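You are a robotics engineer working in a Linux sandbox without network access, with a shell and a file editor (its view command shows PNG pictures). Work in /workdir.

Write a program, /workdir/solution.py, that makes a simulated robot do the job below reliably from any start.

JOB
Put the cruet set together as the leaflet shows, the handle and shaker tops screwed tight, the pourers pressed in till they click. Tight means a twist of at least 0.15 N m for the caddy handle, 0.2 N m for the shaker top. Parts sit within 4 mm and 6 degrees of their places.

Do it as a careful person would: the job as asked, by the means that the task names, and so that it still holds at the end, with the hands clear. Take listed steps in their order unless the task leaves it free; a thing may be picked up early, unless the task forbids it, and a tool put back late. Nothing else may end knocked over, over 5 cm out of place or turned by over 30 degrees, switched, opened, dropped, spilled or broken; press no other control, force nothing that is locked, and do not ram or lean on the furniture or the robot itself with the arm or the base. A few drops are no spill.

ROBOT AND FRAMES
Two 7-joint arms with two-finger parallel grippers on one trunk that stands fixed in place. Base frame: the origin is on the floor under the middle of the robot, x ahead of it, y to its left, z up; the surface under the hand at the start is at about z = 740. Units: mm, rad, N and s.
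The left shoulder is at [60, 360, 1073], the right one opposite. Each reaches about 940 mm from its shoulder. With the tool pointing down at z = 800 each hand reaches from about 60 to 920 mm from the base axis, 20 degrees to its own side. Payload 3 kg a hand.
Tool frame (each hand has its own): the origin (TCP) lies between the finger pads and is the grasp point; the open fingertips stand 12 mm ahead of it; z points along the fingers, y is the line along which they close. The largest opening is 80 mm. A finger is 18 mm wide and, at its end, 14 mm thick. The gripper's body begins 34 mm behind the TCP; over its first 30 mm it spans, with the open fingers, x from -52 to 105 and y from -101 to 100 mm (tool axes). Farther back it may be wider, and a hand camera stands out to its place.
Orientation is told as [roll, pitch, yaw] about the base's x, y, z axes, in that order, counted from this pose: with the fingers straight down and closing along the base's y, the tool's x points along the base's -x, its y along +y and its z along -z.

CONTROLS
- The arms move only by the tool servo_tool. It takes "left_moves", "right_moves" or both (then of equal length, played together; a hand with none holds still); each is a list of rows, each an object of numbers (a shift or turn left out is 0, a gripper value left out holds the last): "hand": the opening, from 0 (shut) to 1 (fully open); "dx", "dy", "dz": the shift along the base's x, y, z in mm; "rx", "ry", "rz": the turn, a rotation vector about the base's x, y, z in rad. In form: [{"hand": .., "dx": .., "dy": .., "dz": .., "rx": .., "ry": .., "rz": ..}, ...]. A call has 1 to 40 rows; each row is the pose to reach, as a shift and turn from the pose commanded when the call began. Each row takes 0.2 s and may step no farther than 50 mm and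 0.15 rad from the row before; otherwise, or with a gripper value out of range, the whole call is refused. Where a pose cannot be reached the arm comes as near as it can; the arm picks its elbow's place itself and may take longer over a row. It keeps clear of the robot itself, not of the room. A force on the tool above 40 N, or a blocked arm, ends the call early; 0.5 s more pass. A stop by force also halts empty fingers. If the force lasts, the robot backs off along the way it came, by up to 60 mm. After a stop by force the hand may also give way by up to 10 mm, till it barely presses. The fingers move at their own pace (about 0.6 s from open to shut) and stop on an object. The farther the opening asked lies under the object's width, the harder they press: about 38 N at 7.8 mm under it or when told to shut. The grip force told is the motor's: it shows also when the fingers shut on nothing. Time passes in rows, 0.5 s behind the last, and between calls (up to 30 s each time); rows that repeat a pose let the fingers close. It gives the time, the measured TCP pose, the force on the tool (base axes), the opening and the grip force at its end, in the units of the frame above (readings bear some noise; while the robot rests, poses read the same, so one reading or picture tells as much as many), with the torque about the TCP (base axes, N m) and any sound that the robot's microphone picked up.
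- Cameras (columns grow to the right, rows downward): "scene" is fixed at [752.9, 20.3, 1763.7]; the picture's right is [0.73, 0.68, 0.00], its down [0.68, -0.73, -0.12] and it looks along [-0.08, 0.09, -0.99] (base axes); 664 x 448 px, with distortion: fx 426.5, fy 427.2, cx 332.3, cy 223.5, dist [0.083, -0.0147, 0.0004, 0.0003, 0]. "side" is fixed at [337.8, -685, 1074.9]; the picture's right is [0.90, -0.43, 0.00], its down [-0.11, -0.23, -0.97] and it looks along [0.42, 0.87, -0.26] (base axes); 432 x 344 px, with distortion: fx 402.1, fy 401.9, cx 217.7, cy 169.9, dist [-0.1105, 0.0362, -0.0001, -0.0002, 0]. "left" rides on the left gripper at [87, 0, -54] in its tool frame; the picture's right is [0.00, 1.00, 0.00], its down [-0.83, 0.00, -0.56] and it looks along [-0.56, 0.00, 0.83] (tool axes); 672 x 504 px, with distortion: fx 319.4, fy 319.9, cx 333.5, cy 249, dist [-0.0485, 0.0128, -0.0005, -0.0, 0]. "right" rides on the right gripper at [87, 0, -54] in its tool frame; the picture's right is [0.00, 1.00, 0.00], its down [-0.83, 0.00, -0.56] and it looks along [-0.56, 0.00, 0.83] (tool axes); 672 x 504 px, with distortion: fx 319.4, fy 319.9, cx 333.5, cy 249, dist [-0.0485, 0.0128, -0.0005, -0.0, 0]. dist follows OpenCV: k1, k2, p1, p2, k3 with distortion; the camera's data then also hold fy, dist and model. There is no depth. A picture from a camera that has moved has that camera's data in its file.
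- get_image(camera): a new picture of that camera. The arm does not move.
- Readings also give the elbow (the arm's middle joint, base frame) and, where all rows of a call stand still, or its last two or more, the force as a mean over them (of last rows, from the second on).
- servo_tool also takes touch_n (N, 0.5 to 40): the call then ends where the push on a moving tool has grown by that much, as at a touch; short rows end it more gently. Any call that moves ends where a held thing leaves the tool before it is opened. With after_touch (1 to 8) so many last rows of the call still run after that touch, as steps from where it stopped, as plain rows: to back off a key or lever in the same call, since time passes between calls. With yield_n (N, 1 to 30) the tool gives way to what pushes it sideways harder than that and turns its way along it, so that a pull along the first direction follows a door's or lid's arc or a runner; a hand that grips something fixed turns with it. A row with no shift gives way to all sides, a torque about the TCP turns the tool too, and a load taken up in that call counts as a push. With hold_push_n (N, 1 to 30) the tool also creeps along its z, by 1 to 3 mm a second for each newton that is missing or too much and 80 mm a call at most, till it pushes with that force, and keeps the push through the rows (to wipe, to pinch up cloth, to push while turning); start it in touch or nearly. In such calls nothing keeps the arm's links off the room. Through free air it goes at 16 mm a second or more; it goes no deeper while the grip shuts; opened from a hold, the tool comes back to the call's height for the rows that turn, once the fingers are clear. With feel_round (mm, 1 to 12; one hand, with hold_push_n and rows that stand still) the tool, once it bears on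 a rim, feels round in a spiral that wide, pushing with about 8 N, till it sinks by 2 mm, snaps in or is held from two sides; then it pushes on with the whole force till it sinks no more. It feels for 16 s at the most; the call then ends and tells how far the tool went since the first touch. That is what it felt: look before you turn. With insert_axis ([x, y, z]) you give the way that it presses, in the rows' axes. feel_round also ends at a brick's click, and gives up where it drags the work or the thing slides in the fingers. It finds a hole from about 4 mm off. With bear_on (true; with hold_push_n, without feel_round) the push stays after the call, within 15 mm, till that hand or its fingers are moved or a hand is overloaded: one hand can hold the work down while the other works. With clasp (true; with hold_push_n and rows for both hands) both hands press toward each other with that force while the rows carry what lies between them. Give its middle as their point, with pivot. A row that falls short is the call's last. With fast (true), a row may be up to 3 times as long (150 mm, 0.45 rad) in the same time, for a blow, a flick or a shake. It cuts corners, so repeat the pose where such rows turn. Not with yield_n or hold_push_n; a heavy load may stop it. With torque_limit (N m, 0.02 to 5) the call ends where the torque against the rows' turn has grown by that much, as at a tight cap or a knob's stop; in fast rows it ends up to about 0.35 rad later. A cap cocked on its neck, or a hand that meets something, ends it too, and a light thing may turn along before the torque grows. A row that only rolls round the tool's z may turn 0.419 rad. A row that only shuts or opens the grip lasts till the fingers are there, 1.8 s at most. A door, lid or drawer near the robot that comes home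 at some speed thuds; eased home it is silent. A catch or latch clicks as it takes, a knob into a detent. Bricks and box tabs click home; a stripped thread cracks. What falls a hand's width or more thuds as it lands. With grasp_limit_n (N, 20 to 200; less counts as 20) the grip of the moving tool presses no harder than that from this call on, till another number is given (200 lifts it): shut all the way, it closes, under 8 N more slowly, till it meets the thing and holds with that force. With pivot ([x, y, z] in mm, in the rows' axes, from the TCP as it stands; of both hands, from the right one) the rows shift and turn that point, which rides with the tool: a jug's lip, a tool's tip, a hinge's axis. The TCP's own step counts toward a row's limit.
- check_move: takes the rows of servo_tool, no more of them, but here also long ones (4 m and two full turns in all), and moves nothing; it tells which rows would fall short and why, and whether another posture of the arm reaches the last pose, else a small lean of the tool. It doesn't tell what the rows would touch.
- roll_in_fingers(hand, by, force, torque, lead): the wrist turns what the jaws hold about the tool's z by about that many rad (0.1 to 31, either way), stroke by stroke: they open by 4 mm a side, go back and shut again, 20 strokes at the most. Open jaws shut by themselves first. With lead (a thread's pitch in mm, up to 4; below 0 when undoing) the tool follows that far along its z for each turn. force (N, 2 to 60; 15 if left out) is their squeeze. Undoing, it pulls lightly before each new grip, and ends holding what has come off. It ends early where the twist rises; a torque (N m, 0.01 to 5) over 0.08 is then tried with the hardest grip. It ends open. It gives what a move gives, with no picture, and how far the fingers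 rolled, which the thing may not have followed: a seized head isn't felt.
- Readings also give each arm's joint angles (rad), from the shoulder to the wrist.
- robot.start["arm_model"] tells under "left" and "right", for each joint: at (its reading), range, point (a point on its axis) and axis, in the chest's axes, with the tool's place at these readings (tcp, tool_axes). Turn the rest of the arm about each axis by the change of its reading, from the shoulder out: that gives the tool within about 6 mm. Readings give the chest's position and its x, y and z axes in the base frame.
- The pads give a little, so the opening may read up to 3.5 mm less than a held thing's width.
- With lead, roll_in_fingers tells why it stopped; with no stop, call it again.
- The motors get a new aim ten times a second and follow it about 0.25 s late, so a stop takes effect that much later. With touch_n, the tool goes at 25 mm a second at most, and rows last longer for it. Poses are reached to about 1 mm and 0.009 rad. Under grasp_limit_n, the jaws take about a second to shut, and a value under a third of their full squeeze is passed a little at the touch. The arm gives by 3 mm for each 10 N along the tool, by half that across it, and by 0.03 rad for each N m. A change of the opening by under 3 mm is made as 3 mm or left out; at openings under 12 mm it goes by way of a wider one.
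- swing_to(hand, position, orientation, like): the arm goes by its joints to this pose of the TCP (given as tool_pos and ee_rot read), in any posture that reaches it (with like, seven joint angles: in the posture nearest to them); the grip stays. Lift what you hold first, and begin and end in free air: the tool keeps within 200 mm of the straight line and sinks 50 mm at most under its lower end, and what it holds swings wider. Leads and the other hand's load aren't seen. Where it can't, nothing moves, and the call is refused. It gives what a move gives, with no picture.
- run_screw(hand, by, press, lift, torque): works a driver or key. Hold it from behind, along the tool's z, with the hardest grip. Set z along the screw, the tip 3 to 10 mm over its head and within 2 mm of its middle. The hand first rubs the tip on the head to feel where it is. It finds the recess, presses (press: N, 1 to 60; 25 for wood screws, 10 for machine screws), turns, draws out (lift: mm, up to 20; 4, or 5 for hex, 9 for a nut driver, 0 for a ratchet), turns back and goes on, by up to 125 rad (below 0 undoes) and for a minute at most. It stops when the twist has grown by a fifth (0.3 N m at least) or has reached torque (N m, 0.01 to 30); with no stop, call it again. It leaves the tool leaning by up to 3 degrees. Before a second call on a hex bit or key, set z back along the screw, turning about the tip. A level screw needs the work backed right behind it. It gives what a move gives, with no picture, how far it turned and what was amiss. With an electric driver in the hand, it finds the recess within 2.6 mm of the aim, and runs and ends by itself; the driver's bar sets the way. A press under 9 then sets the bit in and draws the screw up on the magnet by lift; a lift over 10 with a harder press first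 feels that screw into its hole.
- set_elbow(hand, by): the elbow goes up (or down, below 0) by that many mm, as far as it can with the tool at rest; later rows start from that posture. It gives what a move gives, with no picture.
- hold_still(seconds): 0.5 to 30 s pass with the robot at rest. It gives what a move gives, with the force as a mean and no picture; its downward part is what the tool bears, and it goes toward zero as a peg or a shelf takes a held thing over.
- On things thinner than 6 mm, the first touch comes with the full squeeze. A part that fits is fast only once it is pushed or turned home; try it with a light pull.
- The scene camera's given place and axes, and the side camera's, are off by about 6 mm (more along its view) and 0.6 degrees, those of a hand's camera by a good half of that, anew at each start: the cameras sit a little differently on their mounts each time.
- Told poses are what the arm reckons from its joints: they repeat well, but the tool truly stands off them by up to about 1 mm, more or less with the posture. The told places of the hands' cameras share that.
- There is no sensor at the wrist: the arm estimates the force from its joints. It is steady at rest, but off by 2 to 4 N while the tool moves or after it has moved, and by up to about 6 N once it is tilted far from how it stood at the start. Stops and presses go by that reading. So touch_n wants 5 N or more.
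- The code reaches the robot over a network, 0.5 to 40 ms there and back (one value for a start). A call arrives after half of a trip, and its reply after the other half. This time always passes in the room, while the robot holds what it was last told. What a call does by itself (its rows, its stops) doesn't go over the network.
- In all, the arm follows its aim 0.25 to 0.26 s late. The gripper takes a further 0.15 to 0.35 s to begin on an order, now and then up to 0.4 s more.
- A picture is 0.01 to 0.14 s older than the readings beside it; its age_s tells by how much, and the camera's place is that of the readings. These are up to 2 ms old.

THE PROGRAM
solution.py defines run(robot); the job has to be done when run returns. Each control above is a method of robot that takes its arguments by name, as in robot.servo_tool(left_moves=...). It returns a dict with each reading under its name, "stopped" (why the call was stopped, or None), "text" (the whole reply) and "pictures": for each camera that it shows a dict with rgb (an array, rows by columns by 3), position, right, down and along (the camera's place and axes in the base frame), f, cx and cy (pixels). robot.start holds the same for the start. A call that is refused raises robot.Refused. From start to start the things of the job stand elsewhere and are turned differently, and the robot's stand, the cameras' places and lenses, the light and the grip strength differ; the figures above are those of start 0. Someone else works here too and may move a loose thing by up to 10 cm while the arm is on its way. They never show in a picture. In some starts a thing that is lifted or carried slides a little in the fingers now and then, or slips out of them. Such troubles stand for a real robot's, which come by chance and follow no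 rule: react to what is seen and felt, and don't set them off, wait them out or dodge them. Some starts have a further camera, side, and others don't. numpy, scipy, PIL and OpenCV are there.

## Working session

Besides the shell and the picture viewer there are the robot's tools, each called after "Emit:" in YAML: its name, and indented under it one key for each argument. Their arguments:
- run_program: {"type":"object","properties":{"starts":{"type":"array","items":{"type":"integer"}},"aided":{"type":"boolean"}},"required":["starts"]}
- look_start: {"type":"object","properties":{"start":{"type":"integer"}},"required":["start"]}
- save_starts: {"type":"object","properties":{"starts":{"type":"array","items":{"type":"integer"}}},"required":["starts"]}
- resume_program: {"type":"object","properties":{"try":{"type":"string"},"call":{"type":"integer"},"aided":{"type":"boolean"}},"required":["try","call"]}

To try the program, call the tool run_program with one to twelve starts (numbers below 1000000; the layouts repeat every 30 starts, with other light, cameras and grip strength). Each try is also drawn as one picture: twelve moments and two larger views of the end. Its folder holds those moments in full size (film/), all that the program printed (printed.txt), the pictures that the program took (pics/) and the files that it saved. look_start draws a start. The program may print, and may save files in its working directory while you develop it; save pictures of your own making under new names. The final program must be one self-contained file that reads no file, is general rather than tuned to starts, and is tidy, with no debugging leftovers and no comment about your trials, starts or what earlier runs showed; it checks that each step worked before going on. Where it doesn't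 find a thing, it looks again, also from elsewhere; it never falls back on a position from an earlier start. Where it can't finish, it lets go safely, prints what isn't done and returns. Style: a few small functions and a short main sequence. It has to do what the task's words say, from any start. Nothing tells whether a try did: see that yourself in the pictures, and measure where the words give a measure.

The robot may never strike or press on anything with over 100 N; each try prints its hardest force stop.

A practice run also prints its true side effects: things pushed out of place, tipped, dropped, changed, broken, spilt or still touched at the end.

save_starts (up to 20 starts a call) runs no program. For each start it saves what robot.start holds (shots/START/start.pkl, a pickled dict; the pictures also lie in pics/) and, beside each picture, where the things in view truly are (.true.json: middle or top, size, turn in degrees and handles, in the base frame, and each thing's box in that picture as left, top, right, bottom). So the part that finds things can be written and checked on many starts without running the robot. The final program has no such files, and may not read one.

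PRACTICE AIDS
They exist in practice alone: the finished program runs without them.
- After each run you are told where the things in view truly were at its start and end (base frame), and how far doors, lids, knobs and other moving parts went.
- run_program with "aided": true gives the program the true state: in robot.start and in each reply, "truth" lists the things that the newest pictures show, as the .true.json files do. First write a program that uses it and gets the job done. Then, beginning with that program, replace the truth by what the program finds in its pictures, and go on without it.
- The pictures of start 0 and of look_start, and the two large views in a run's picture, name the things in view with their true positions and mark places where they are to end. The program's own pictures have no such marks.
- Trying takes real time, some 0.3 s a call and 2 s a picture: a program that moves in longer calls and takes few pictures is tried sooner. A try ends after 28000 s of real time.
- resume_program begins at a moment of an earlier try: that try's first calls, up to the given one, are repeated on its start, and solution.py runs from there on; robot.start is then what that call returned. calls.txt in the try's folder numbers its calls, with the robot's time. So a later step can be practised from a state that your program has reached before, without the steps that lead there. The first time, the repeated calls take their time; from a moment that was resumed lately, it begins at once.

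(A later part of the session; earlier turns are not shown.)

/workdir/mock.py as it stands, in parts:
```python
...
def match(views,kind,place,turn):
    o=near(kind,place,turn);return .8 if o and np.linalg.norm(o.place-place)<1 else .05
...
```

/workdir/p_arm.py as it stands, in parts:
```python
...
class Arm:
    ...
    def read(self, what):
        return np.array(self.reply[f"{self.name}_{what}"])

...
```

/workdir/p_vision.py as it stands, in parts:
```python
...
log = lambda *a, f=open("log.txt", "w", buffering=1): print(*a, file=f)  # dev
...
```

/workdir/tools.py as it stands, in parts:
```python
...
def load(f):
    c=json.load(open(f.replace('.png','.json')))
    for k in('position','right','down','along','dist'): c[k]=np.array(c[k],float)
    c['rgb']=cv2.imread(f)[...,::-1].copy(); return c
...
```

```bash
cd /workdir && python3 - <<'E'
import cv2,numpy as np
fs=['118','121','123','147','149','152','176','179','181','205']
import glob
al=sorted(glob.glob('runs/027_start124/pics/*_left.png'),key=lambda f:int(f.split('/')[-1].split('_')[0]))
al=[f for f in al if 112<int(f.split('/')[-1].split('_')[0])<270]
print([f.split('/')[-1][:3] for f in al])
ims=[]
for f in al[:36]:
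    im=cv2.resize(cv2.imread(f),(320,240));cv2.putText(im,f.split('/')[-1][:3],(5,20),0,.7,(0,255,255),2);ims.append(im)
ims+=[ims[0]*0]*(36-len(ims))
cv2.imwrite('v/a.png',np.vstack([np.hstack(ims[k:k+6]) for k in range(0,36,6)]))
E
```

```text
['114', '118', '121', '123', '135', '138', '140', '142', '147', '149', '152', '165', '167', '169', '172', '176', '179', '181', '194', '196', '198', '201', '205', '207', '210', '225', '227', '229', '231', '236', '238', '240', '258', '267', '269']
```

View /workdir/v/a.png

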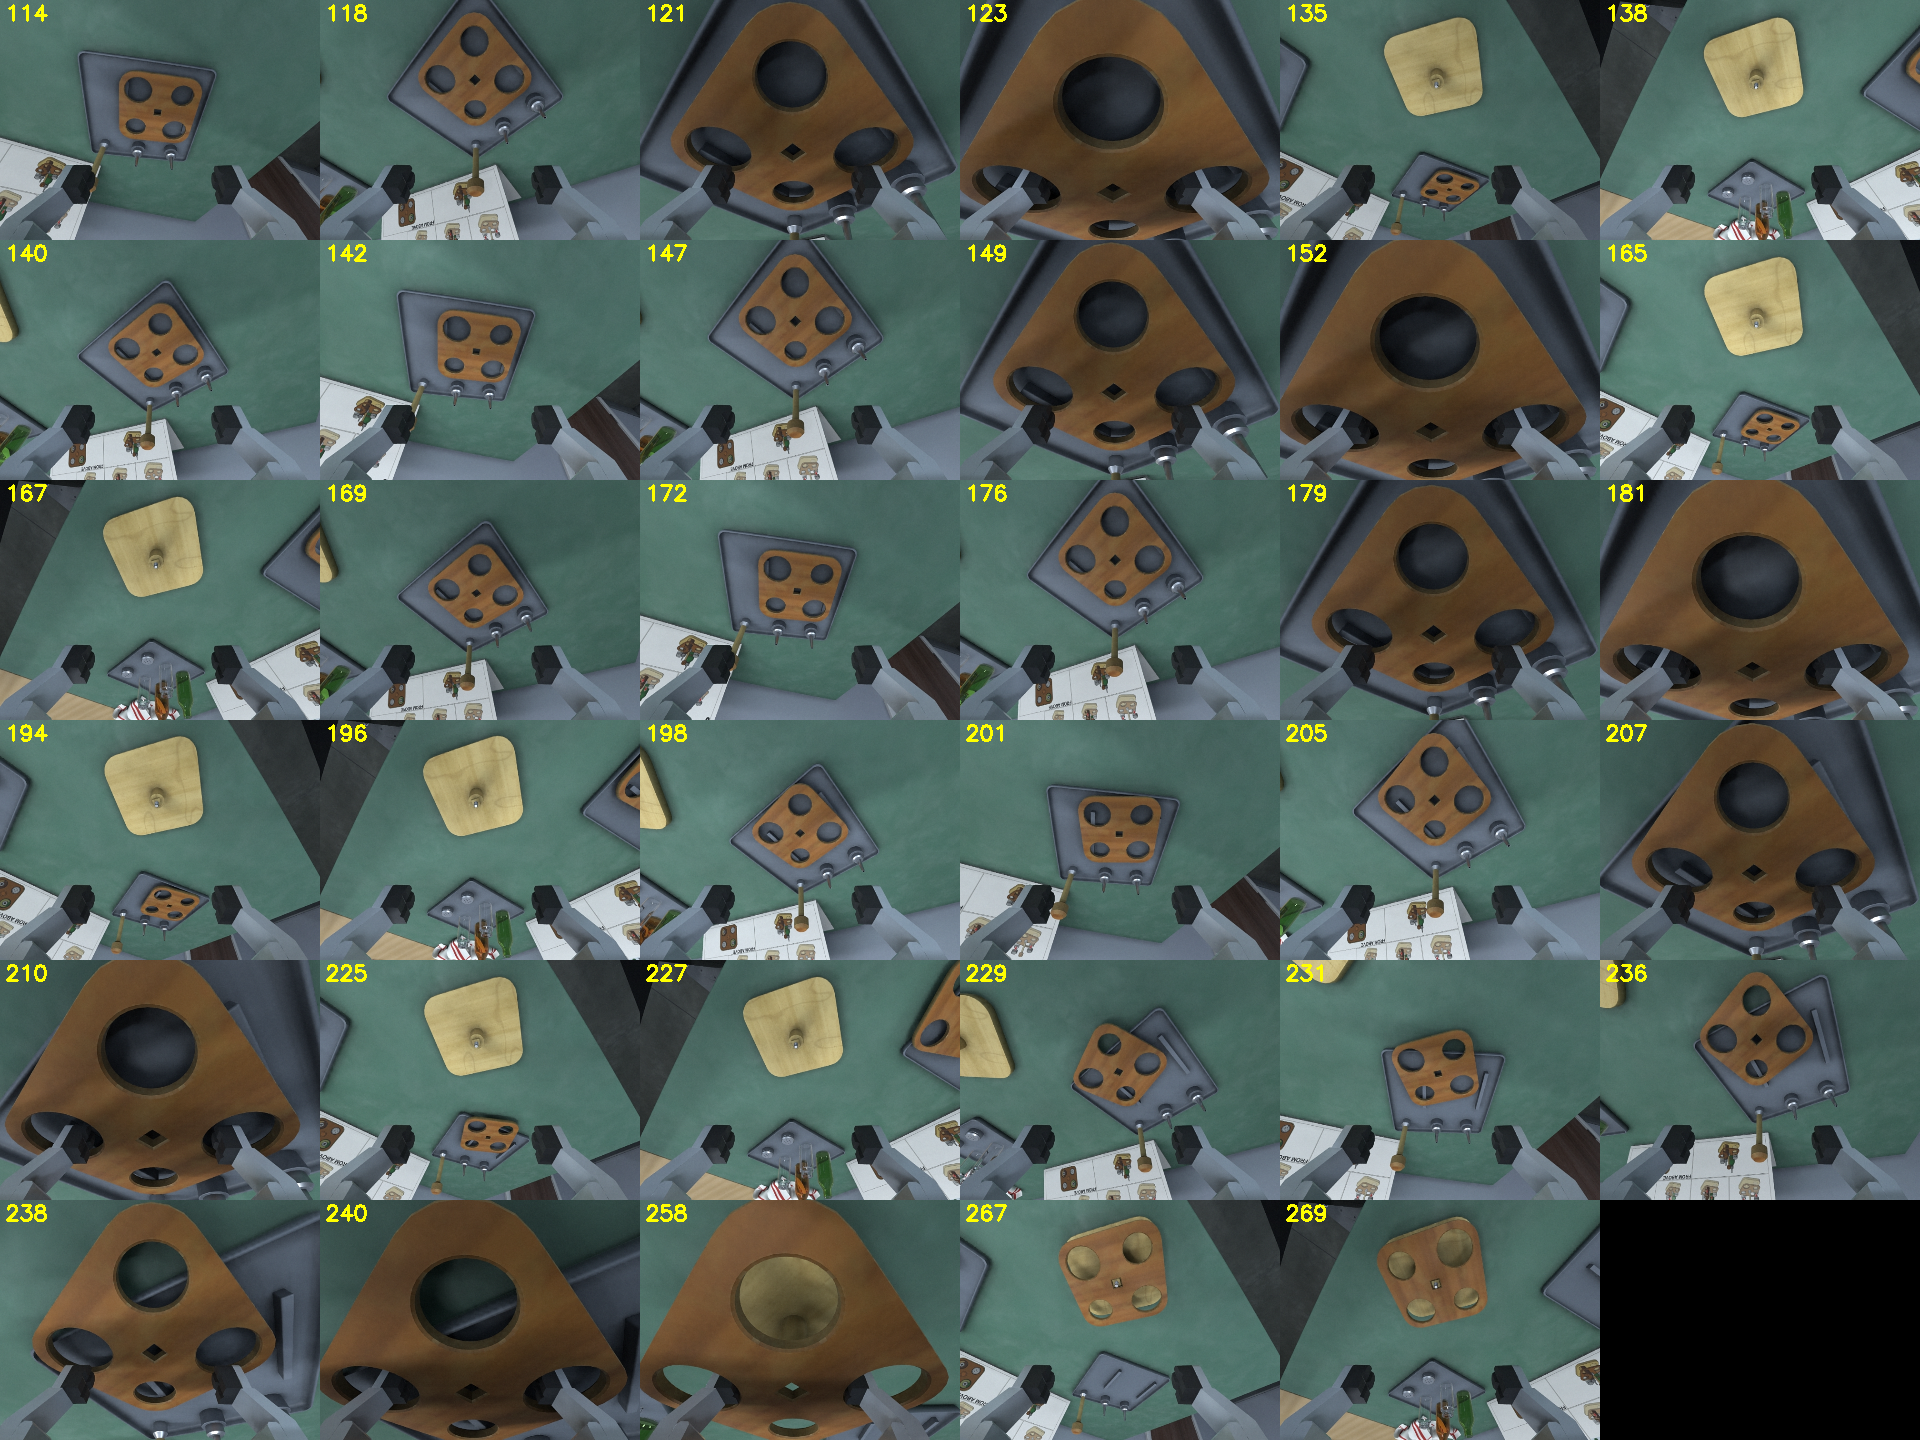

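```bash
cd /workdir && grep "measure pourer\|sighted pourer" runs/028_start131/log.txt | cut -c1-150; python3 - <<'E'
import cv2,numpy as np,glob,json
def num(f): return int(f.split('/')[-1].split('_')[0])
al=sorted(glob.glob('runs/027_start131/pics/*_left.png'),key=num)
al=[f for f in al if num(f)>700]
print([num(f) for f in al])
ims=[]
for f in al[:42]:
    im=cv2.resize(cv2.imread(f),(274,206));cv2.putText(im,str(num(f)),(5,20),0,.7,(0,255,255),2);ims.append(im)
ims+=[ims[0]*0]*(42-len(ims))
cv2.imwrite('v/a.png',np.vstack([np.hstack(ims[k:k+7]) for k in range(0,42,7)]))
for f in sorted(glob.glob('runs/027_start133/pics/*_right.json'),key=num):
    if 520<num(f)<760:
        d=json.load(open(f));p=np.array(d['position'])+42*np.array(d['down'])+93.5*np.array(d['along'])
        print(num(f),p.round(),round(np.arctan2(-d['right'][0],d['right'][1])%(2*np.pi),2),end=' | ')
E
```

```text
 sighted pourer of the oil bottle 130 0.47 [857.6  409.13 747.  ] [0. 0. 1.]
 sighted pourer of the vinegar bottle 130 0.43 [852.8  484.34 747.  ] [0. 0. 1.]
 sighted pourer of the oil bottle 6 0.4 [857.36 408.67 747.  ] [0. 0. 1.]
 sighted pourer of the vinegar bottle 6 0.37 [852.74 483.65 747.  ] [0. 0. 1.]
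 sighted pourer of the oil bottle 6 0.47 [857.   408.58 747.  ] [0. 0. 1.]
 sighted pourer of the oil bottle 6 0.46 [857.62 408.83 747.  ] [0. 0. 1.]
 sighted pourer of the vinegar bottle 6 0.41 [853.26 483.86 747.  ] [0. 0. 1.]
   measure pourer of the oil bottle 0.59 [856.79 408.86 747.  ] [-0.83  0.03  0.  ] [0. 0. 0.]
   measure pourer of the oil bottle 0.59 [857.33 408.97 747.  ] [0.54 0.11 0.  ] [0. 0. 0.]
   measure pourer of the oil bottle 0.28 [857.39 409.02 747.  ] [0.05 0.05 0.  ] [0. 0. 0.]
   measure pourer of the oil bottle 0.53 [532.73 214.13 885.92] [ 0.03  0.14 -0.03] [-0.06 -0.08  0.  ]
 sighted pourer of the vinegar bottle 6 0.5 [852.65 483.9  747.  ] [0. 0. 1.]
   measure pourer of the vinegar bottle 0.61 [852.06 484.13 747.  ] [-0.6   0.24  0.  ] [0. 0. 0.]
   measure pourer of the vinegar bottle 0.55 [852.56 483.93 747.  ] [ 0.5 -0.2  0. ] [0. 0. 0.]
   measure pourer of the vinegar bottle 0.31 [852.71 483.89 747.  ] [ 0.15 -0.04  0.  ] [0. 0. 0.]
   measure pourer of the vinegar bottle 0.46 [534.48 103.6  885.32] [-0.1   0.01  0.12] [-0.14 -0.2  -0.  ]
[920, 922, 925, 927, 931, 933, 935, 943, 945, 947, 949, 953, 955, 957, 966, 968, 970, 972, 976, 978, 980, 1004, 1019, 1021, 1023, 1025, 1027, 1029, 1033, 1035, 1037, 1045, 1047, 1050, 1052, 1056, 1058, 1060, 1089, 1105, 1107]
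525 [450.  71. 851.] 1.04 | 531 [450.  71. 852.] 1.04 | 539 [451.  71. 850.] 1.05 | 548 [451.  71. 852.] 1.04 | 555 [451.  71. 851.] 1.04 | 563 [451.  71. 849.] 1.04 | 572 [402.  43. 965.] 5.75 | 574 [402.  43. 964.] 1.07 | 576 [402.  44. 965.] 5.76 | 579 [402.  44. 965.] 1.07 | 581 [ 516. -265.  953.] 6.04 | 583 [ 524. -313.  954.] 0.56 | 587 [ 580. -280.  944.] 0.0 | 589 [ 580. -279.  791.] 6.28 | 591 [ 580. -280.  760.] 0.0 | 624 [402.  44. 965.] 5.75 | 626 [402.  44. 965.] 1.07 | 628 [ 325. -133.  954.] 0.23 | 630 [ 356. -173.  954.] 1.04 | 635 [ 392. -131.  944.] 0.6 | 637 [ 391. -131.  785.] 0.6 | 639 [ 392. -131.  755.] 0.6 | 665 [352.  17. 875.] 4.17 | 675 [352.  17. 851.] 4.18 | 681 [352.  17. 851.] 4.17 | 687 [353.  17. 851.] 4.18 | 693 [352.  17. 851.] 4.18 | 699 [353.  18. 851.] 4.18 | 706 [353.  16. 851.] 4.18 | 713 [353.  16. 850.] 4.18 | 719 [353.  17. 850.] 4.17 | 724 [353.  17. 851.] 4.18 | 730 [354.  18. 851.] 4.18 | 737 [354.  18. 850.] 4.18 | 745 [353.  17. 851.] 4.18 | 756 [401.  43. 965.] 5.76 | 758 [402.  43. 964.] 1.07 | 
```

View /workdir/v/a.png

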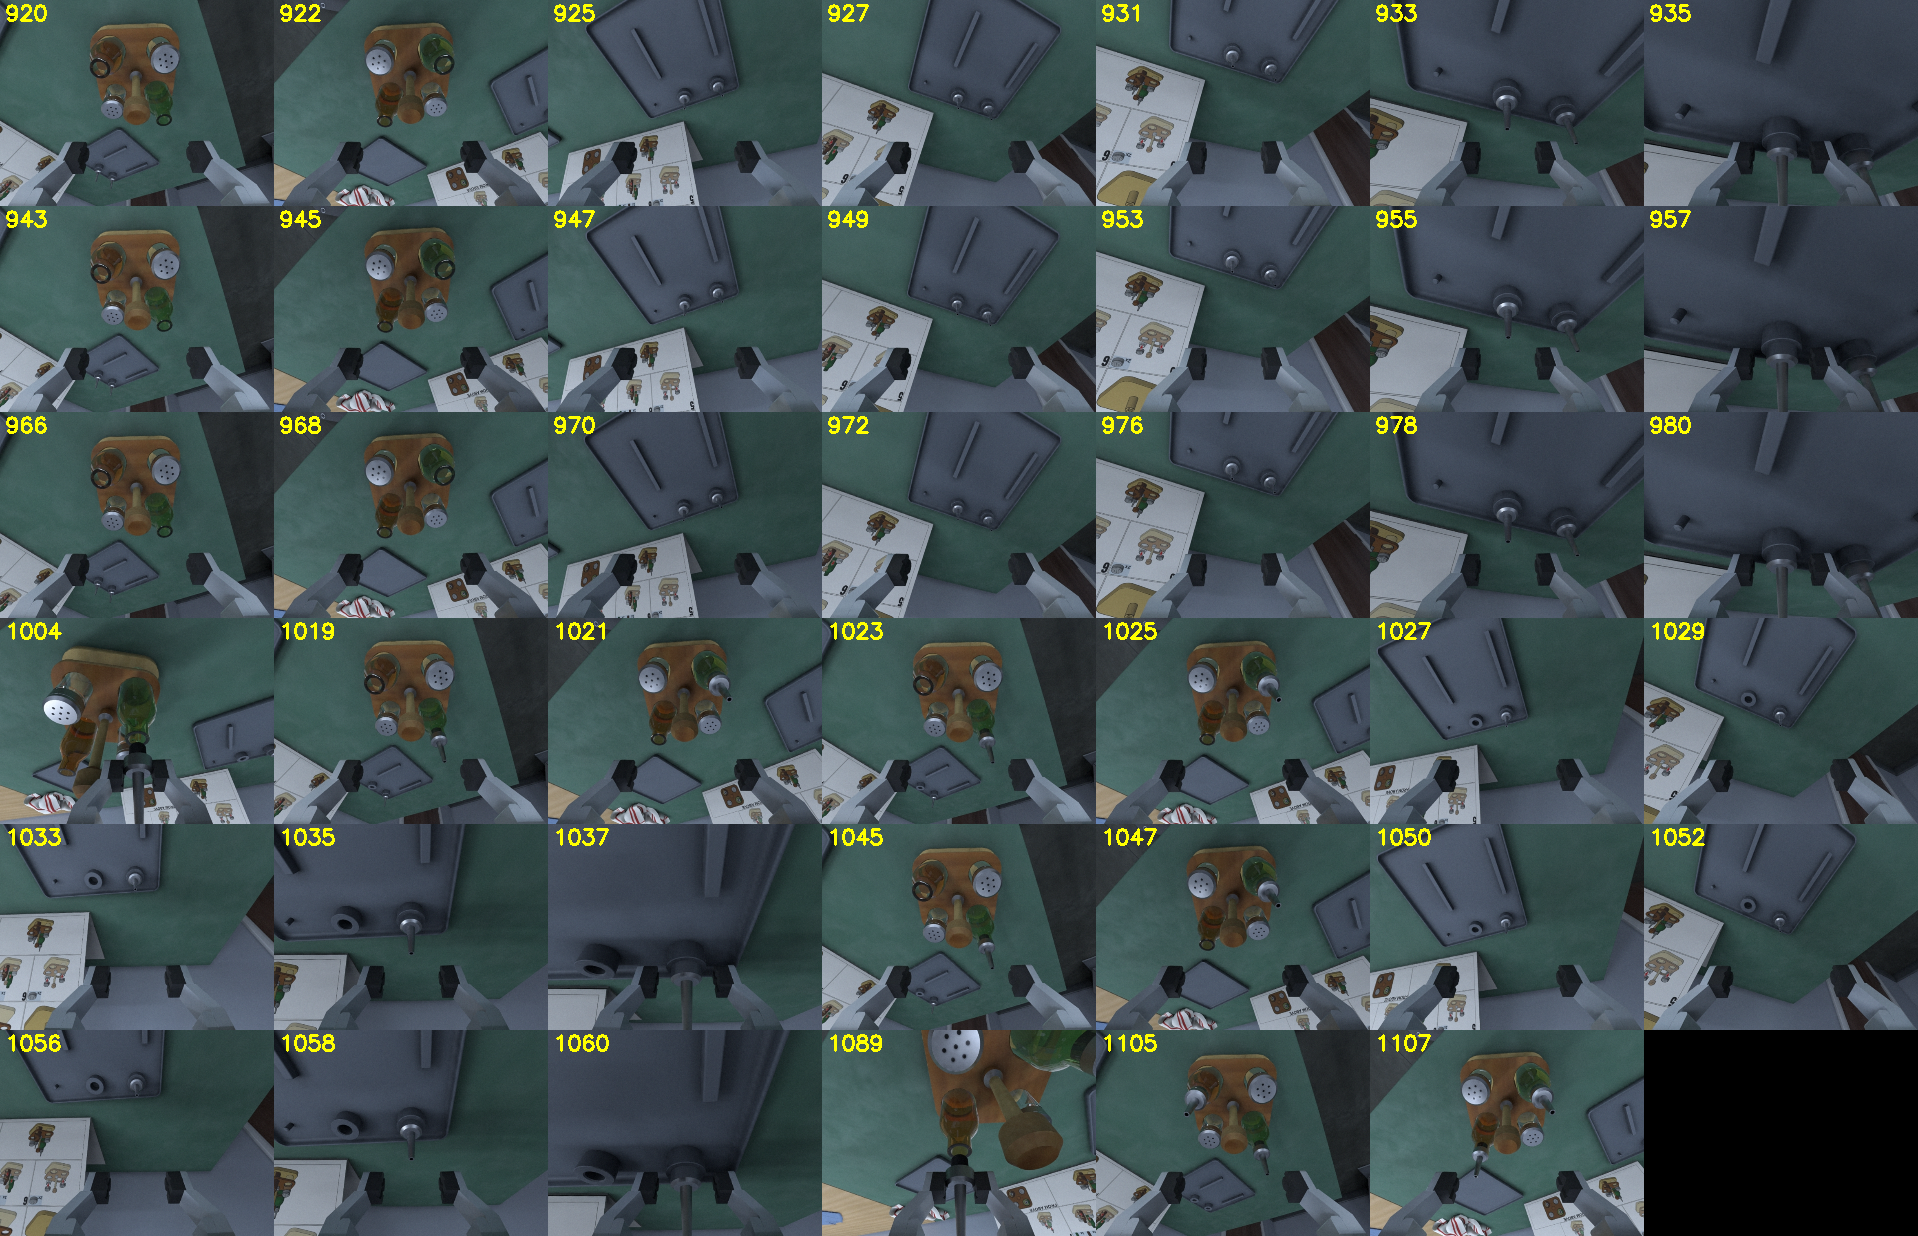

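```bash
cd /workdir && cat > t21.py <<'E'
import re,glob,numpy as np,collections,sys
D=collections.defaultdict(list)
for f in sorted(sum((glob.glob(f'runs/{r}_start*/log.txt') for r in sys.argv[1:]),[])):
    L=[l for l in open(f) if not l.startswith(('   pic','     T','   search','   stop','   miss'))];tag=f[5:-8].replace('_start','/')
    def nm(s): return 'pourer' if 'pourer' in s else 'top' if 'top' in s else 'jar' if 'jar' in s else s
    for i,l in enumerate(L):
        m=re.match(r'   measure (.*?) (-?[\d.]+) \[',l)
        if m:
            nx=L[i+1:i+4]+['']*3
            st='load' if 'slid' in nx[0] else 'regrip' if 'stroke' in nx[0] or 'stroke' in L[i-1] else 'g3' if 'grasp' in nx[0] else 'g2' if 'grasp' in nx[1] and 'measure' in nx[0] else 'g1' if 'grasp' in nx[2] and 'measure' in nx[1] else 'FAIL'
            D[nm(m.group(1)),st].append((float(m.group(2)),tag))
        m=re.match(r'   seat (.*?) (-?[\d.]+) \[.*(True|False) (True|False)',l)
        if m: D[nm(m.group(1)),'seat '+m.group(3)].append((float(m.group(2)),tag))
        m=re.match(r' sighted (.*?) (\d+) (-?[\d.]+) \[',l)
        if m: D[nm(m.group(1)),'sight '+('re' if m.group(2)=='6' else 'new')].append((float(m.group(3)),tag))
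        m=re.match(r' caddy (-?[\d.]+)',l)
        if m: D['caddy',''].append((float(m.group(1)),tag))
        m=re.match(r' calibrate \w+ \[.*?\] \[(.*?)\]',l)
        if m: D['calib',''].append((min(map(float,m.group(1).split())),tag))
for k in sorted(D):
    v=sorted(D[k]);print(f'{k[0]:15}{k[1]:11}{len(v):5} med {v[len(v)//2][0]:.2f}',' '.join(f'{a:.2f}' for a,_ in v[:8]),'..',v[-1][0],v[0][1])
E
python3 t21.py 023 026 028
```

```text
base           FAIL           4 med 0.86 0.01 0.04 0.86 0.90 .. 0.9 026/19
base           g1            38 med 0.88 0.85 0.85 0.85 0.86 0.86 0.87 0.87 0.87 .. 0.91 023/22
base           g2            38 med 0.86 0.79 0.79 0.80 0.81 0.82 0.83 0.83 0.83 .. 0.88 023/22
base           g3            38 med 0.69 0.48 0.56 0.57 0.58 0.59 0.60 0.61 0.62 .. 0.72 023/12
base           load          36 med 0.67 0.44 0.45 0.58 0.59 0.59 0.60 0.61 0.62 .. 0.73 028/124
base           sight new      4 med 0.87 0.85 0.86 0.87 0.88 .. 0.88 026/19
base           sight re      36 med 0.86 0.79 0.81 0.82 0.83 0.83 0.83 0.83 0.84 .. 0.88 023/22
caddy                       748 med 0.66 0.32 0.33 0.34 0.34 0.35 0.35 0.35 0.35 .. 0.92 023/22
calib                       146 med 0.87 -0.05 -0.03 0.74 0.79 0.79 0.80 0.81 0.81 .. 0.91 026/33
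gallery plate  g1            41 med 0.91 0.83 0.84 0.85 0.85 0.86 0.86 0.86 0.87 .. 0.94 028/222
gallery plate  g2            41 med 0.71 0.61 0.62 0.63 0.64 0.64 0.65 0.65 0.65 .. 0.8 028/222
gallery plate  g3            41 med 0.59 0.43 0.44 0.46 0.46 0.52 0.55 0.55 0.55 .. 0.69 023/16
gallery plate  load          36 med 0.58 0.40 0.41 0.45 0.46 0.52 0.53 0.54 0.54 .. 0.66 023/16
gallery plate  seat False     5 med 0.12 0.10 0.12 0.12 0.12 0.12 .. 0.12 028/222
gallery plate  seat True     36 med 0.85 0.74 0.76 0.78 0.78 0.78 0.79 0.80 0.80 .. 0.89 028/222
gallery plate  sight new     41 med 0.92 0.85 0.88 0.88 0.89 0.89 0.89 0.89 0.89 .. 0.94 028/222
gallery plate  sight re      72 med 0.91 0.84 0.84 0.85 0.85 0.86 0.87 0.87 0.87 .. 0.94 028/222
handle         FAIL          32 med 0.27 0.14 0.15 0.15 0.19 0.19 0.19 0.20 0.21 .. 0.39 023/22
handle         g1            65 med 0.65 0.56 0.57 0.58 0.58 0.59 0.60 0.60 0.60 .. 0.8 028/222
handle         g2            65 med 0.68 0.55 0.56 0.56 0.57 0.58 0.58 0.58 0.58 .. 0.8 023/16
handle         g3            65 med 0.65 0.55 0.58 0.58 0.58 0.59 0.59 0.59 0.59 .. 0.78 023/16
handle         load          34 med 0.61 0.51 0.52 0.54 0.55 0.55 0.56 0.57 0.57 .. 0.72 028/222
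handle         regrip       595 med 0.68 0.55 0.56 0.57 0.57 0.57 0.57 0.57 0.57 .. 0.77 028/222
handle         seat False    24 med 0.03 -0.03 -0.03 -0.03 -0.03 -0.03 -0.02 -0.02 -0.02 .. 0.05 023/22
handle         seat True     34 med 0.67 0.54 0.58 0.58 0.59 0.59 0.61 0.62 0.62 .. 0.73 028/222
handle         sight new     73 med 0.59 0.42 0.42 0.43 0.43 0.43 0.43 0.43 0.44 .. 0.69 023/22
handle         sight re      64 med 0.65 0.53 0.56 0.56 0.56 0.56 0.57 0.57 0.58 .. 0.73 028/219
jar            g1            87 med 0.63 0.28 0.30 0.47 0.49 0.49 0.50 0.50 0.50 .. 0.73 023/17
jar            g2            87 med 0.69 0.40 0.41 0.42 0.43 0.43 0.44 0.47 0.49 .. 0.77 026/27
jar            g3            87 med 0.65 0.41 0.48 0.49 0.50 0.52 0.53 0.53 0.54 .. 0.74 023/17
jar            load          67 med 0.63 0.41 0.51 0.55 0.56 0.56 0.56 0.56 0.57 .. 0.7 023/17
jar            seat False    15 med 0.19 -0.03 -0.01 0.03 0.04 0.17 0.18 0.19 0.19 .. 0.2 023/17
jar            seat True    167 med 0.50 0.28 0.28 0.28 0.29 0.29 0.29 0.29 0.30 .. 0.73 023/17
jar            sight new    103 med 0.52 0.32 0.38 0.38 0.40 0.41 0.42 0.42 0.42 .. 0.61 028/227
jar            sight re     102 med 0.54 0.41 0.43 0.44 0.44 0.45 0.45 0.46 0.46 .. 0.61 028/226
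oil bottle     g1            34 med 0.65 0.54 0.54 0.55 0.58 0.58 0.59 0.61 0.62 .. 0.77 026/28
oil bottle     g2            34 med 0.71 0.56 0.57 0.60 0.62 0.62 0.65 0.66 0.67 .. 0.77 028/227
oil bottle     g3            34 med 0.71 0.42 0.60 0.63 0.64 0.65 0.66 0.68 0.68 .. 0.77 023/18
oil bottle     load          30 med 0.71 0.44 0.59 0.60 0.60 0.63 0.63 0.64 0.65 .. 0.75 026/37
oil bottle     seat False     2 med 0.09 0.05 0.09 .. 0.09 023/18
oil bottle     seat True     70 med 0.55 0.45 0.46 0.47 0.47 0.47 0.48 0.48 0.48 .. 0.7 026/19
oil bottle     sight new     40 med 0.58 0.47 0.47 0.48 0.49 0.49 0.50 0.51 0.53 .. 0.75 023/22
oil bottle     sight re     100 med 0.63 0.53 0.56 0.57 0.57 0.57 0.57 0.58 0.58 .. 0.72 023/22
pourer         FAIL          20 med 0.63 0.16 0.29 0.59 0.60 0.61 0.61 0.61 0.61 .. 0.66 026/19
pourer         g1            65 med 0.62 0.26 0.48 0.49 0.51 0.53 0.54 0.54 0.54 .. 0.69 026/19
pourer         g2            65 med 0.64 0.34 0.53 0.55 0.55 0.55 0.56 0.56 0.56 .. 0.73 026/19
pourer         g3            65 med 0.48 0.28 0.31 0.35 0.37 0.37 0.37 0.39 0.40 .. 0.62 028/131
pourer         load          57 med 0.55 0.43 0.43 0.46 0.46 0.47 0.48 0.49 0.49 .. 0.68 026/16
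pourer         seat False    21 med 0.09 0.06 0.07 0.08 0.08 0.08 0.08 0.08 0.08 .. 0.13 023/20
pourer         seat True     57 med 0.68 0.58 0.59 0.60 0.60 0.60 0.60 0.60 0.61 .. 0.75 028/133
pourer         sight new    123 med 0.43 0.21 0.22 0.22 0.22 0.22 0.23 0.23 0.24 .. 0.53 023/20
pourer         sight re     197 med 0.46 0.30 0.33 0.35 0.36 0.37 0.37 0.37 0.38 .. 0.57 028/222
top            FAIL          13 med 0.28 -0.02 0.03 0.08 0.08 0.12 0.18 0.28 0.39 .. 0.84 026/16
top            g1            88 med 0.83 0.70 0.72 0.73 0.73 0.73 0.73 0.74 0.75 .. 0.89 023/18
top            g2            88 med 0.73 0.50 0.52 0.53 0.54 0.54 0.56 0.56 0.56 .. 0.8 026/26
top            g3            88 med 0.73 0.37 0.41 0.41 0.41 0.41 0.43 0.43 0.43 .. 0.85 026/26
top            load         256 med 0.67 0.37 0.38 0.38 0.38 0.39 0.39 0.39 0.39 .. 0.82 026/26
top            regrip       767 med 0.77 0.61 0.61 0.61 0.62 0.62 0.62 0.62 0.62 .. 0.87 026/29
top            seat False    36 med 0.24 0.07 0.09 0.10 0.10 0.10 0.10 0.10 0.11 .. 0.4 023/18
top            seat True     61 med 0.80 0.54 0.54 0.58 0.59 0.59 0.59 0.60 0.61 .. 0.89 023/18
top            sight new    136 med 0.79 0.41 0.42 0.43 0.43 0.43 0.43 0.44 0.44 .. 0.86 023/21
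top            sight re     242 med 0.81 0.68 0.70 0.70 0.70 0.70 0.70 0.70 0.70 .. 0.87 028/226
vinegar bottle g1            37 med 0.68 0.56 0.59 0.59 0.62 0.63 0.64 0.64 0.64 .. 0.78 028/227
vinegar bottle g2            37 med 0.73 0.58 0.58 0.62 0.64 0.67 0.68 0.68 0.68 .. 0.8 028/226
vinegar bottle g3            37 med 0.73 0.59 0.65 0.65 0.65 0.66 0.66 0.67 0.69 .. 0.78 028/227
vinegar bottle load          30 med 0.72 0.45 0.53 0.64 0.65 0.65 0.68 0.69 0.69 .. 0.76 026/37
vinegar bottle seat False     3 med 0.20 0.15 0.20 0.21 .. 0.21 023/19
vinegar bottle seat True     70 med 0.57 0.44 0.44 0.44 0.45 0.45 0.46 0.47 0.48 .. 0.68 028/133
vinegar bottle sight new     43 med 0.63 0.54 0.55 0.56 0.57 0.57 0.58 0.58 0.59 .. 0.75 023/22
vinegar bottle sight re     130 med 0.66 0.51 0.53 0.54 0.54 0.55 0.55 0.55 0.55 .. 0.76 023/22
```

```bash
cd /workdir && cat > t22.py <<'E'
import re,glob,numpy as np,collections,sys
for f in sorted(sum((glob.glob(f'runs/{r}_start*/log.txt') for r in sys.argv[1:]),[])):
    L=open(f).read();tag=f[5:-8].replace('_start','/')
    c=[int(100*float(x)) for x in re.findall(r'\n caddy (-?[\d.]+)',L)]
    j=[int(100*float(x)) for x in re.findall(r'\n   seat (?:first|second) jar (-?[\d.]+)',L)]
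    p=[int(100*float(x)) for x in re.findall(r'\n sighted pourer.*? \d+ (-?[\d.]+) \[',L)]
    print(f'{tag:8}',*c[-12:],'| jar',*j[:6],'| pourer',*sorted(p)[:5])
E
python3 t22.py 023 026 028
```

```text
023/12   69 68 68 63 63 56 56 49 46 46 46 45 | jar 49 71 48 71 | pourer 41 43 45 49 49
023/16   80 81 80 79 80 79 80 81 80 79 79 80 | jar | pourer 38 40 40 47 51
023/17   69 64 63 64 63 63 64 64 63 63 64 64 | jar -3 30 68 28 28 30 | pourer 40 41 43 47 50
023/18   59 60 56 55 56 50 51 43 50 48 48 47 | jar 30 63 31 31 63 | pourer 38 41 42 43 44
023/19   44 43 44 44 44 43 43 43 44 44 44 43 | jar 51 69 50 68 | pourer 39 41 44 45 46
023/20   55 48 43 42 43 43 42 42 42 41 42 42 | jar 4 51 70 49 71 | pourer 21 22 22 22 22
023/21   67 67 68 67 66 67 67 67 66 67 67 67 | jar 35 68 35 68 69 69 | pourer 40 42 43 46 48
023/22   86 32 35 36 36 35 35 35 34 34 35 33 | jar | pourer 41 42 45 45 54
023/23   69 67 68 63 62 54 55 47 51 51 50 49 | jar 46 71 42 45 68 | pourer 41 42 44 47 47
023/24   70 68 68 65 65 56 56 50 49 49 49 48 | jar 47 71 46 70 | pourer 45 46 47 51 52
023/25   70 68 69 64 64 56 56 49 51 50 49 49 | jar 41 70 41 71 | pourer 40 43 45 46 48
023/9    66 66 66 62 63 56 55 48 49 48 48 47 | jar 40 70 39 71 | pourer 41 42 42 46 47
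026/16   64 63 60 60 54 54 48 45 45 44 45 43 | jar 45 69 45 44 69 | pourer 40 40 41 41 45
026/17   65 65 65 60 60 53 53 46 47 47 46 44 | jar -1 37 69 36 68 | pourer 41 42 43 44 46
026/19   60 60 53 53 53 46 42 42 42 42 41 42 | jar 35 68 35 70 69 | pourer 33 33 40 42 42
026/26   73 72 71 72 71 71 72 72 72 72 72 72 | jar 47 71 46 47 46 47 | pourer 43 43 45 47 51
026/27   72 73 72 72 72 72 72 72 72 72 72 72 | jar 35 19 19 19 20 19 | pourer 40 40 41 44 46
026/28   60 60 59 56 56 50 50 45 40 39 39 39 | jar 41 66 42 65 66 | pourer 39 44 44 45 46
026/29   63 62 62 59 59 52 51 45 43 42 43 44 | jar 46 65 44 67 | pourer 39 43 44 46 47
026/31   69 66 67 61 61 54 53 47 46 45 45 44 | jar 38 68 39 68 | pourer 38 39 40 40 41
026/33   72 70 71 65 65 57 57 50 45 45 45 46 | jar 50 69 50 69 | pourer 42 43 45 47 48
026/35   68 65 66 61 62 54 55 47 49 47 47 48 | jar 48 71 50 72 | pourer 40 45 45 50 51
026/37   59 60 59 55 54 50 50 43 47 48 47 45 | jar 37 68 37 67 | pourer 41 44 45 47 48
026/40   68 67 67 62 62 55 56 49 47 45 45 45 | jar 40 70 39 72 | pourer 43 44 46 48 48
028/124  72 70 70 66 65 59 57 51 46 43 44 44 | jar 48 71 47 71 | pourer 44 44 49 51 52
028/128  71 69 69 64 64 56 56 48 45 45 46 46 | jar 48 69 48 69 | pourer 39 39 45 45 46
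028/131  66 67 62 62 63 56 55 47 43 43 43 42 | jar 42 70 43 68 | pourer 37 40 41 43 46
028/133  69 67 66 61 61 54 54 46 44 42 40 41 | jar 45 68 45 68 | pourer 38 40 42 44 46
028/141  63 63 63 56 57 51 51 44 51 49 50 48 | jar 41 65 42 66 | pourer 43 44 45 51 52
028/211  71 70 70 66 65 57 59 51 41 41 42 40 | jar 46 72 47 72 | pourer 35 40 40 41 42
028/219  65 64 59 59 53 53 54 47 41 41 41 41 | jar 40 69 38 68 | pourer 36 37 38 39 40
028/222  71 69 69 65 65 57 56 50 40 41 41 39 | jar 52 73 51 72 | pourer 30 30 33 34 37
028/226  59 57 59 55 54 47 47 40 45 45 45 45 | jar 39 66 41 66 | pourer 43 44 47 48 50
028/227  56 56 56 53 52 48 47 42 50 49 48 48 | jar 3 33 65 33 65 | pourer 41 43 44 46 49
028/233  68 67 66 61 61 55 55 49 50 48 49 48 | jar 40 72 40 72 | pourer 43 45 46 48 49
028/235  66 66 66 61 61 54 54 46 50 49 50 48 | jar 42 63 40 62 | pourer 40 44 45 46 48
```

```bash
cd /workdir && grep -B1 "sighted pourer" runs/028_start222/log.txt | grep -v "^--" | cut -c1-170; grep "sighted pourer" runs/023_start20/log.txt | awk '{for(i=1;i<=NF;i++) if($i ~ /^0\.[0-9]+$/){print $i; break}}' | sort | uniq -c | tr '\n' ' '
```

```text
   search [(0.37, 818.0, 361.0, 747.0), (0.34, 819.0, 436.0, 747.0), (0.16, 660.0, 361.0, 747.0), (0.16, 739.0, 422.0, 747.0)]
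 sighted pourer of the oil bottle 130 0.37 [818.07 361.05 747.  ] [0. 0. 1.]
   search [(0.34, 819.0, 436.0, 747.0), (0.16, 660.0, 361.0, 747.0), (0.16, 739.0, 422.0, 747.0), (0.15, 739.0, 357.0, 747.0)]
 sighted pourer of the vinegar bottle 130 0.34 [818.68 435.75 747.  ] [0. 0. 1.]
   search [(0.33, 818.0, 359.0, 747.0), (0.0, 818.0, 361.0, 747.0)]
 sighted pourer of the oil bottle 6 0.33 [818.24 359.22 747.  ] [0. 0. 1.]
   search [(0.3, 819.0, 435.0, 747.0), (0.0, 819.0, 436.0, 747.0)]
 sighted pourer of the vinegar bottle 6 0.3 [818.74 434.88 747.  ] [0. 0. 1.]
   search [(0.3, 819.0, 435.0, 747.0), (0.07, 840.0, 377.0, 747.0), (0.07, 842.0, 370.0, 747.0), (0.06, 731.0, 397.0, 747.0)]
 sighted pourer of the vinegar bottle 110 0.3 [818.74 434.88 747.  ] [0. 0. 1.]
   search [(0.37, 822.0, 361.0, 747.0), (0.0, 818.0, 359.0, 747.0)]
 sighted pourer of the oil bottle 6 0.37 [822.06 361.28 747.  ] [0. 0. 1.]
   search [(0.41, 821.0, 361.0, 747.0), (0.0, 822.0, 361.0, 747.0)]
 sighted pourer of the oil bottle 6 0.41 [821.48 361.01 747.  ] [0. 0. 1.]
   search [(0.4, 824.0, 436.0, 747.0), (0.0, 819.0, 436.0, 747.0)]
 sighted pourer of the vinegar bottle 6 0.4 [824.43 435.98 747.  ] [0. 0. 1.]
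   search [(0.41, 824.0, 437.0, 747.0), (0.0, 824.0, 436.0, 747.0)]
 sighted pourer of the vinegar bottle 6 0.41 [824.03 436.53 747.  ] [0. 0. 1.]
      1 0.21       4 0.22       2 0.23       7 0.24       9 0.25       7 0.26       6 0.27       1 0.36       2 0.4       2 0.41       1 0.47       1 0.48 
```

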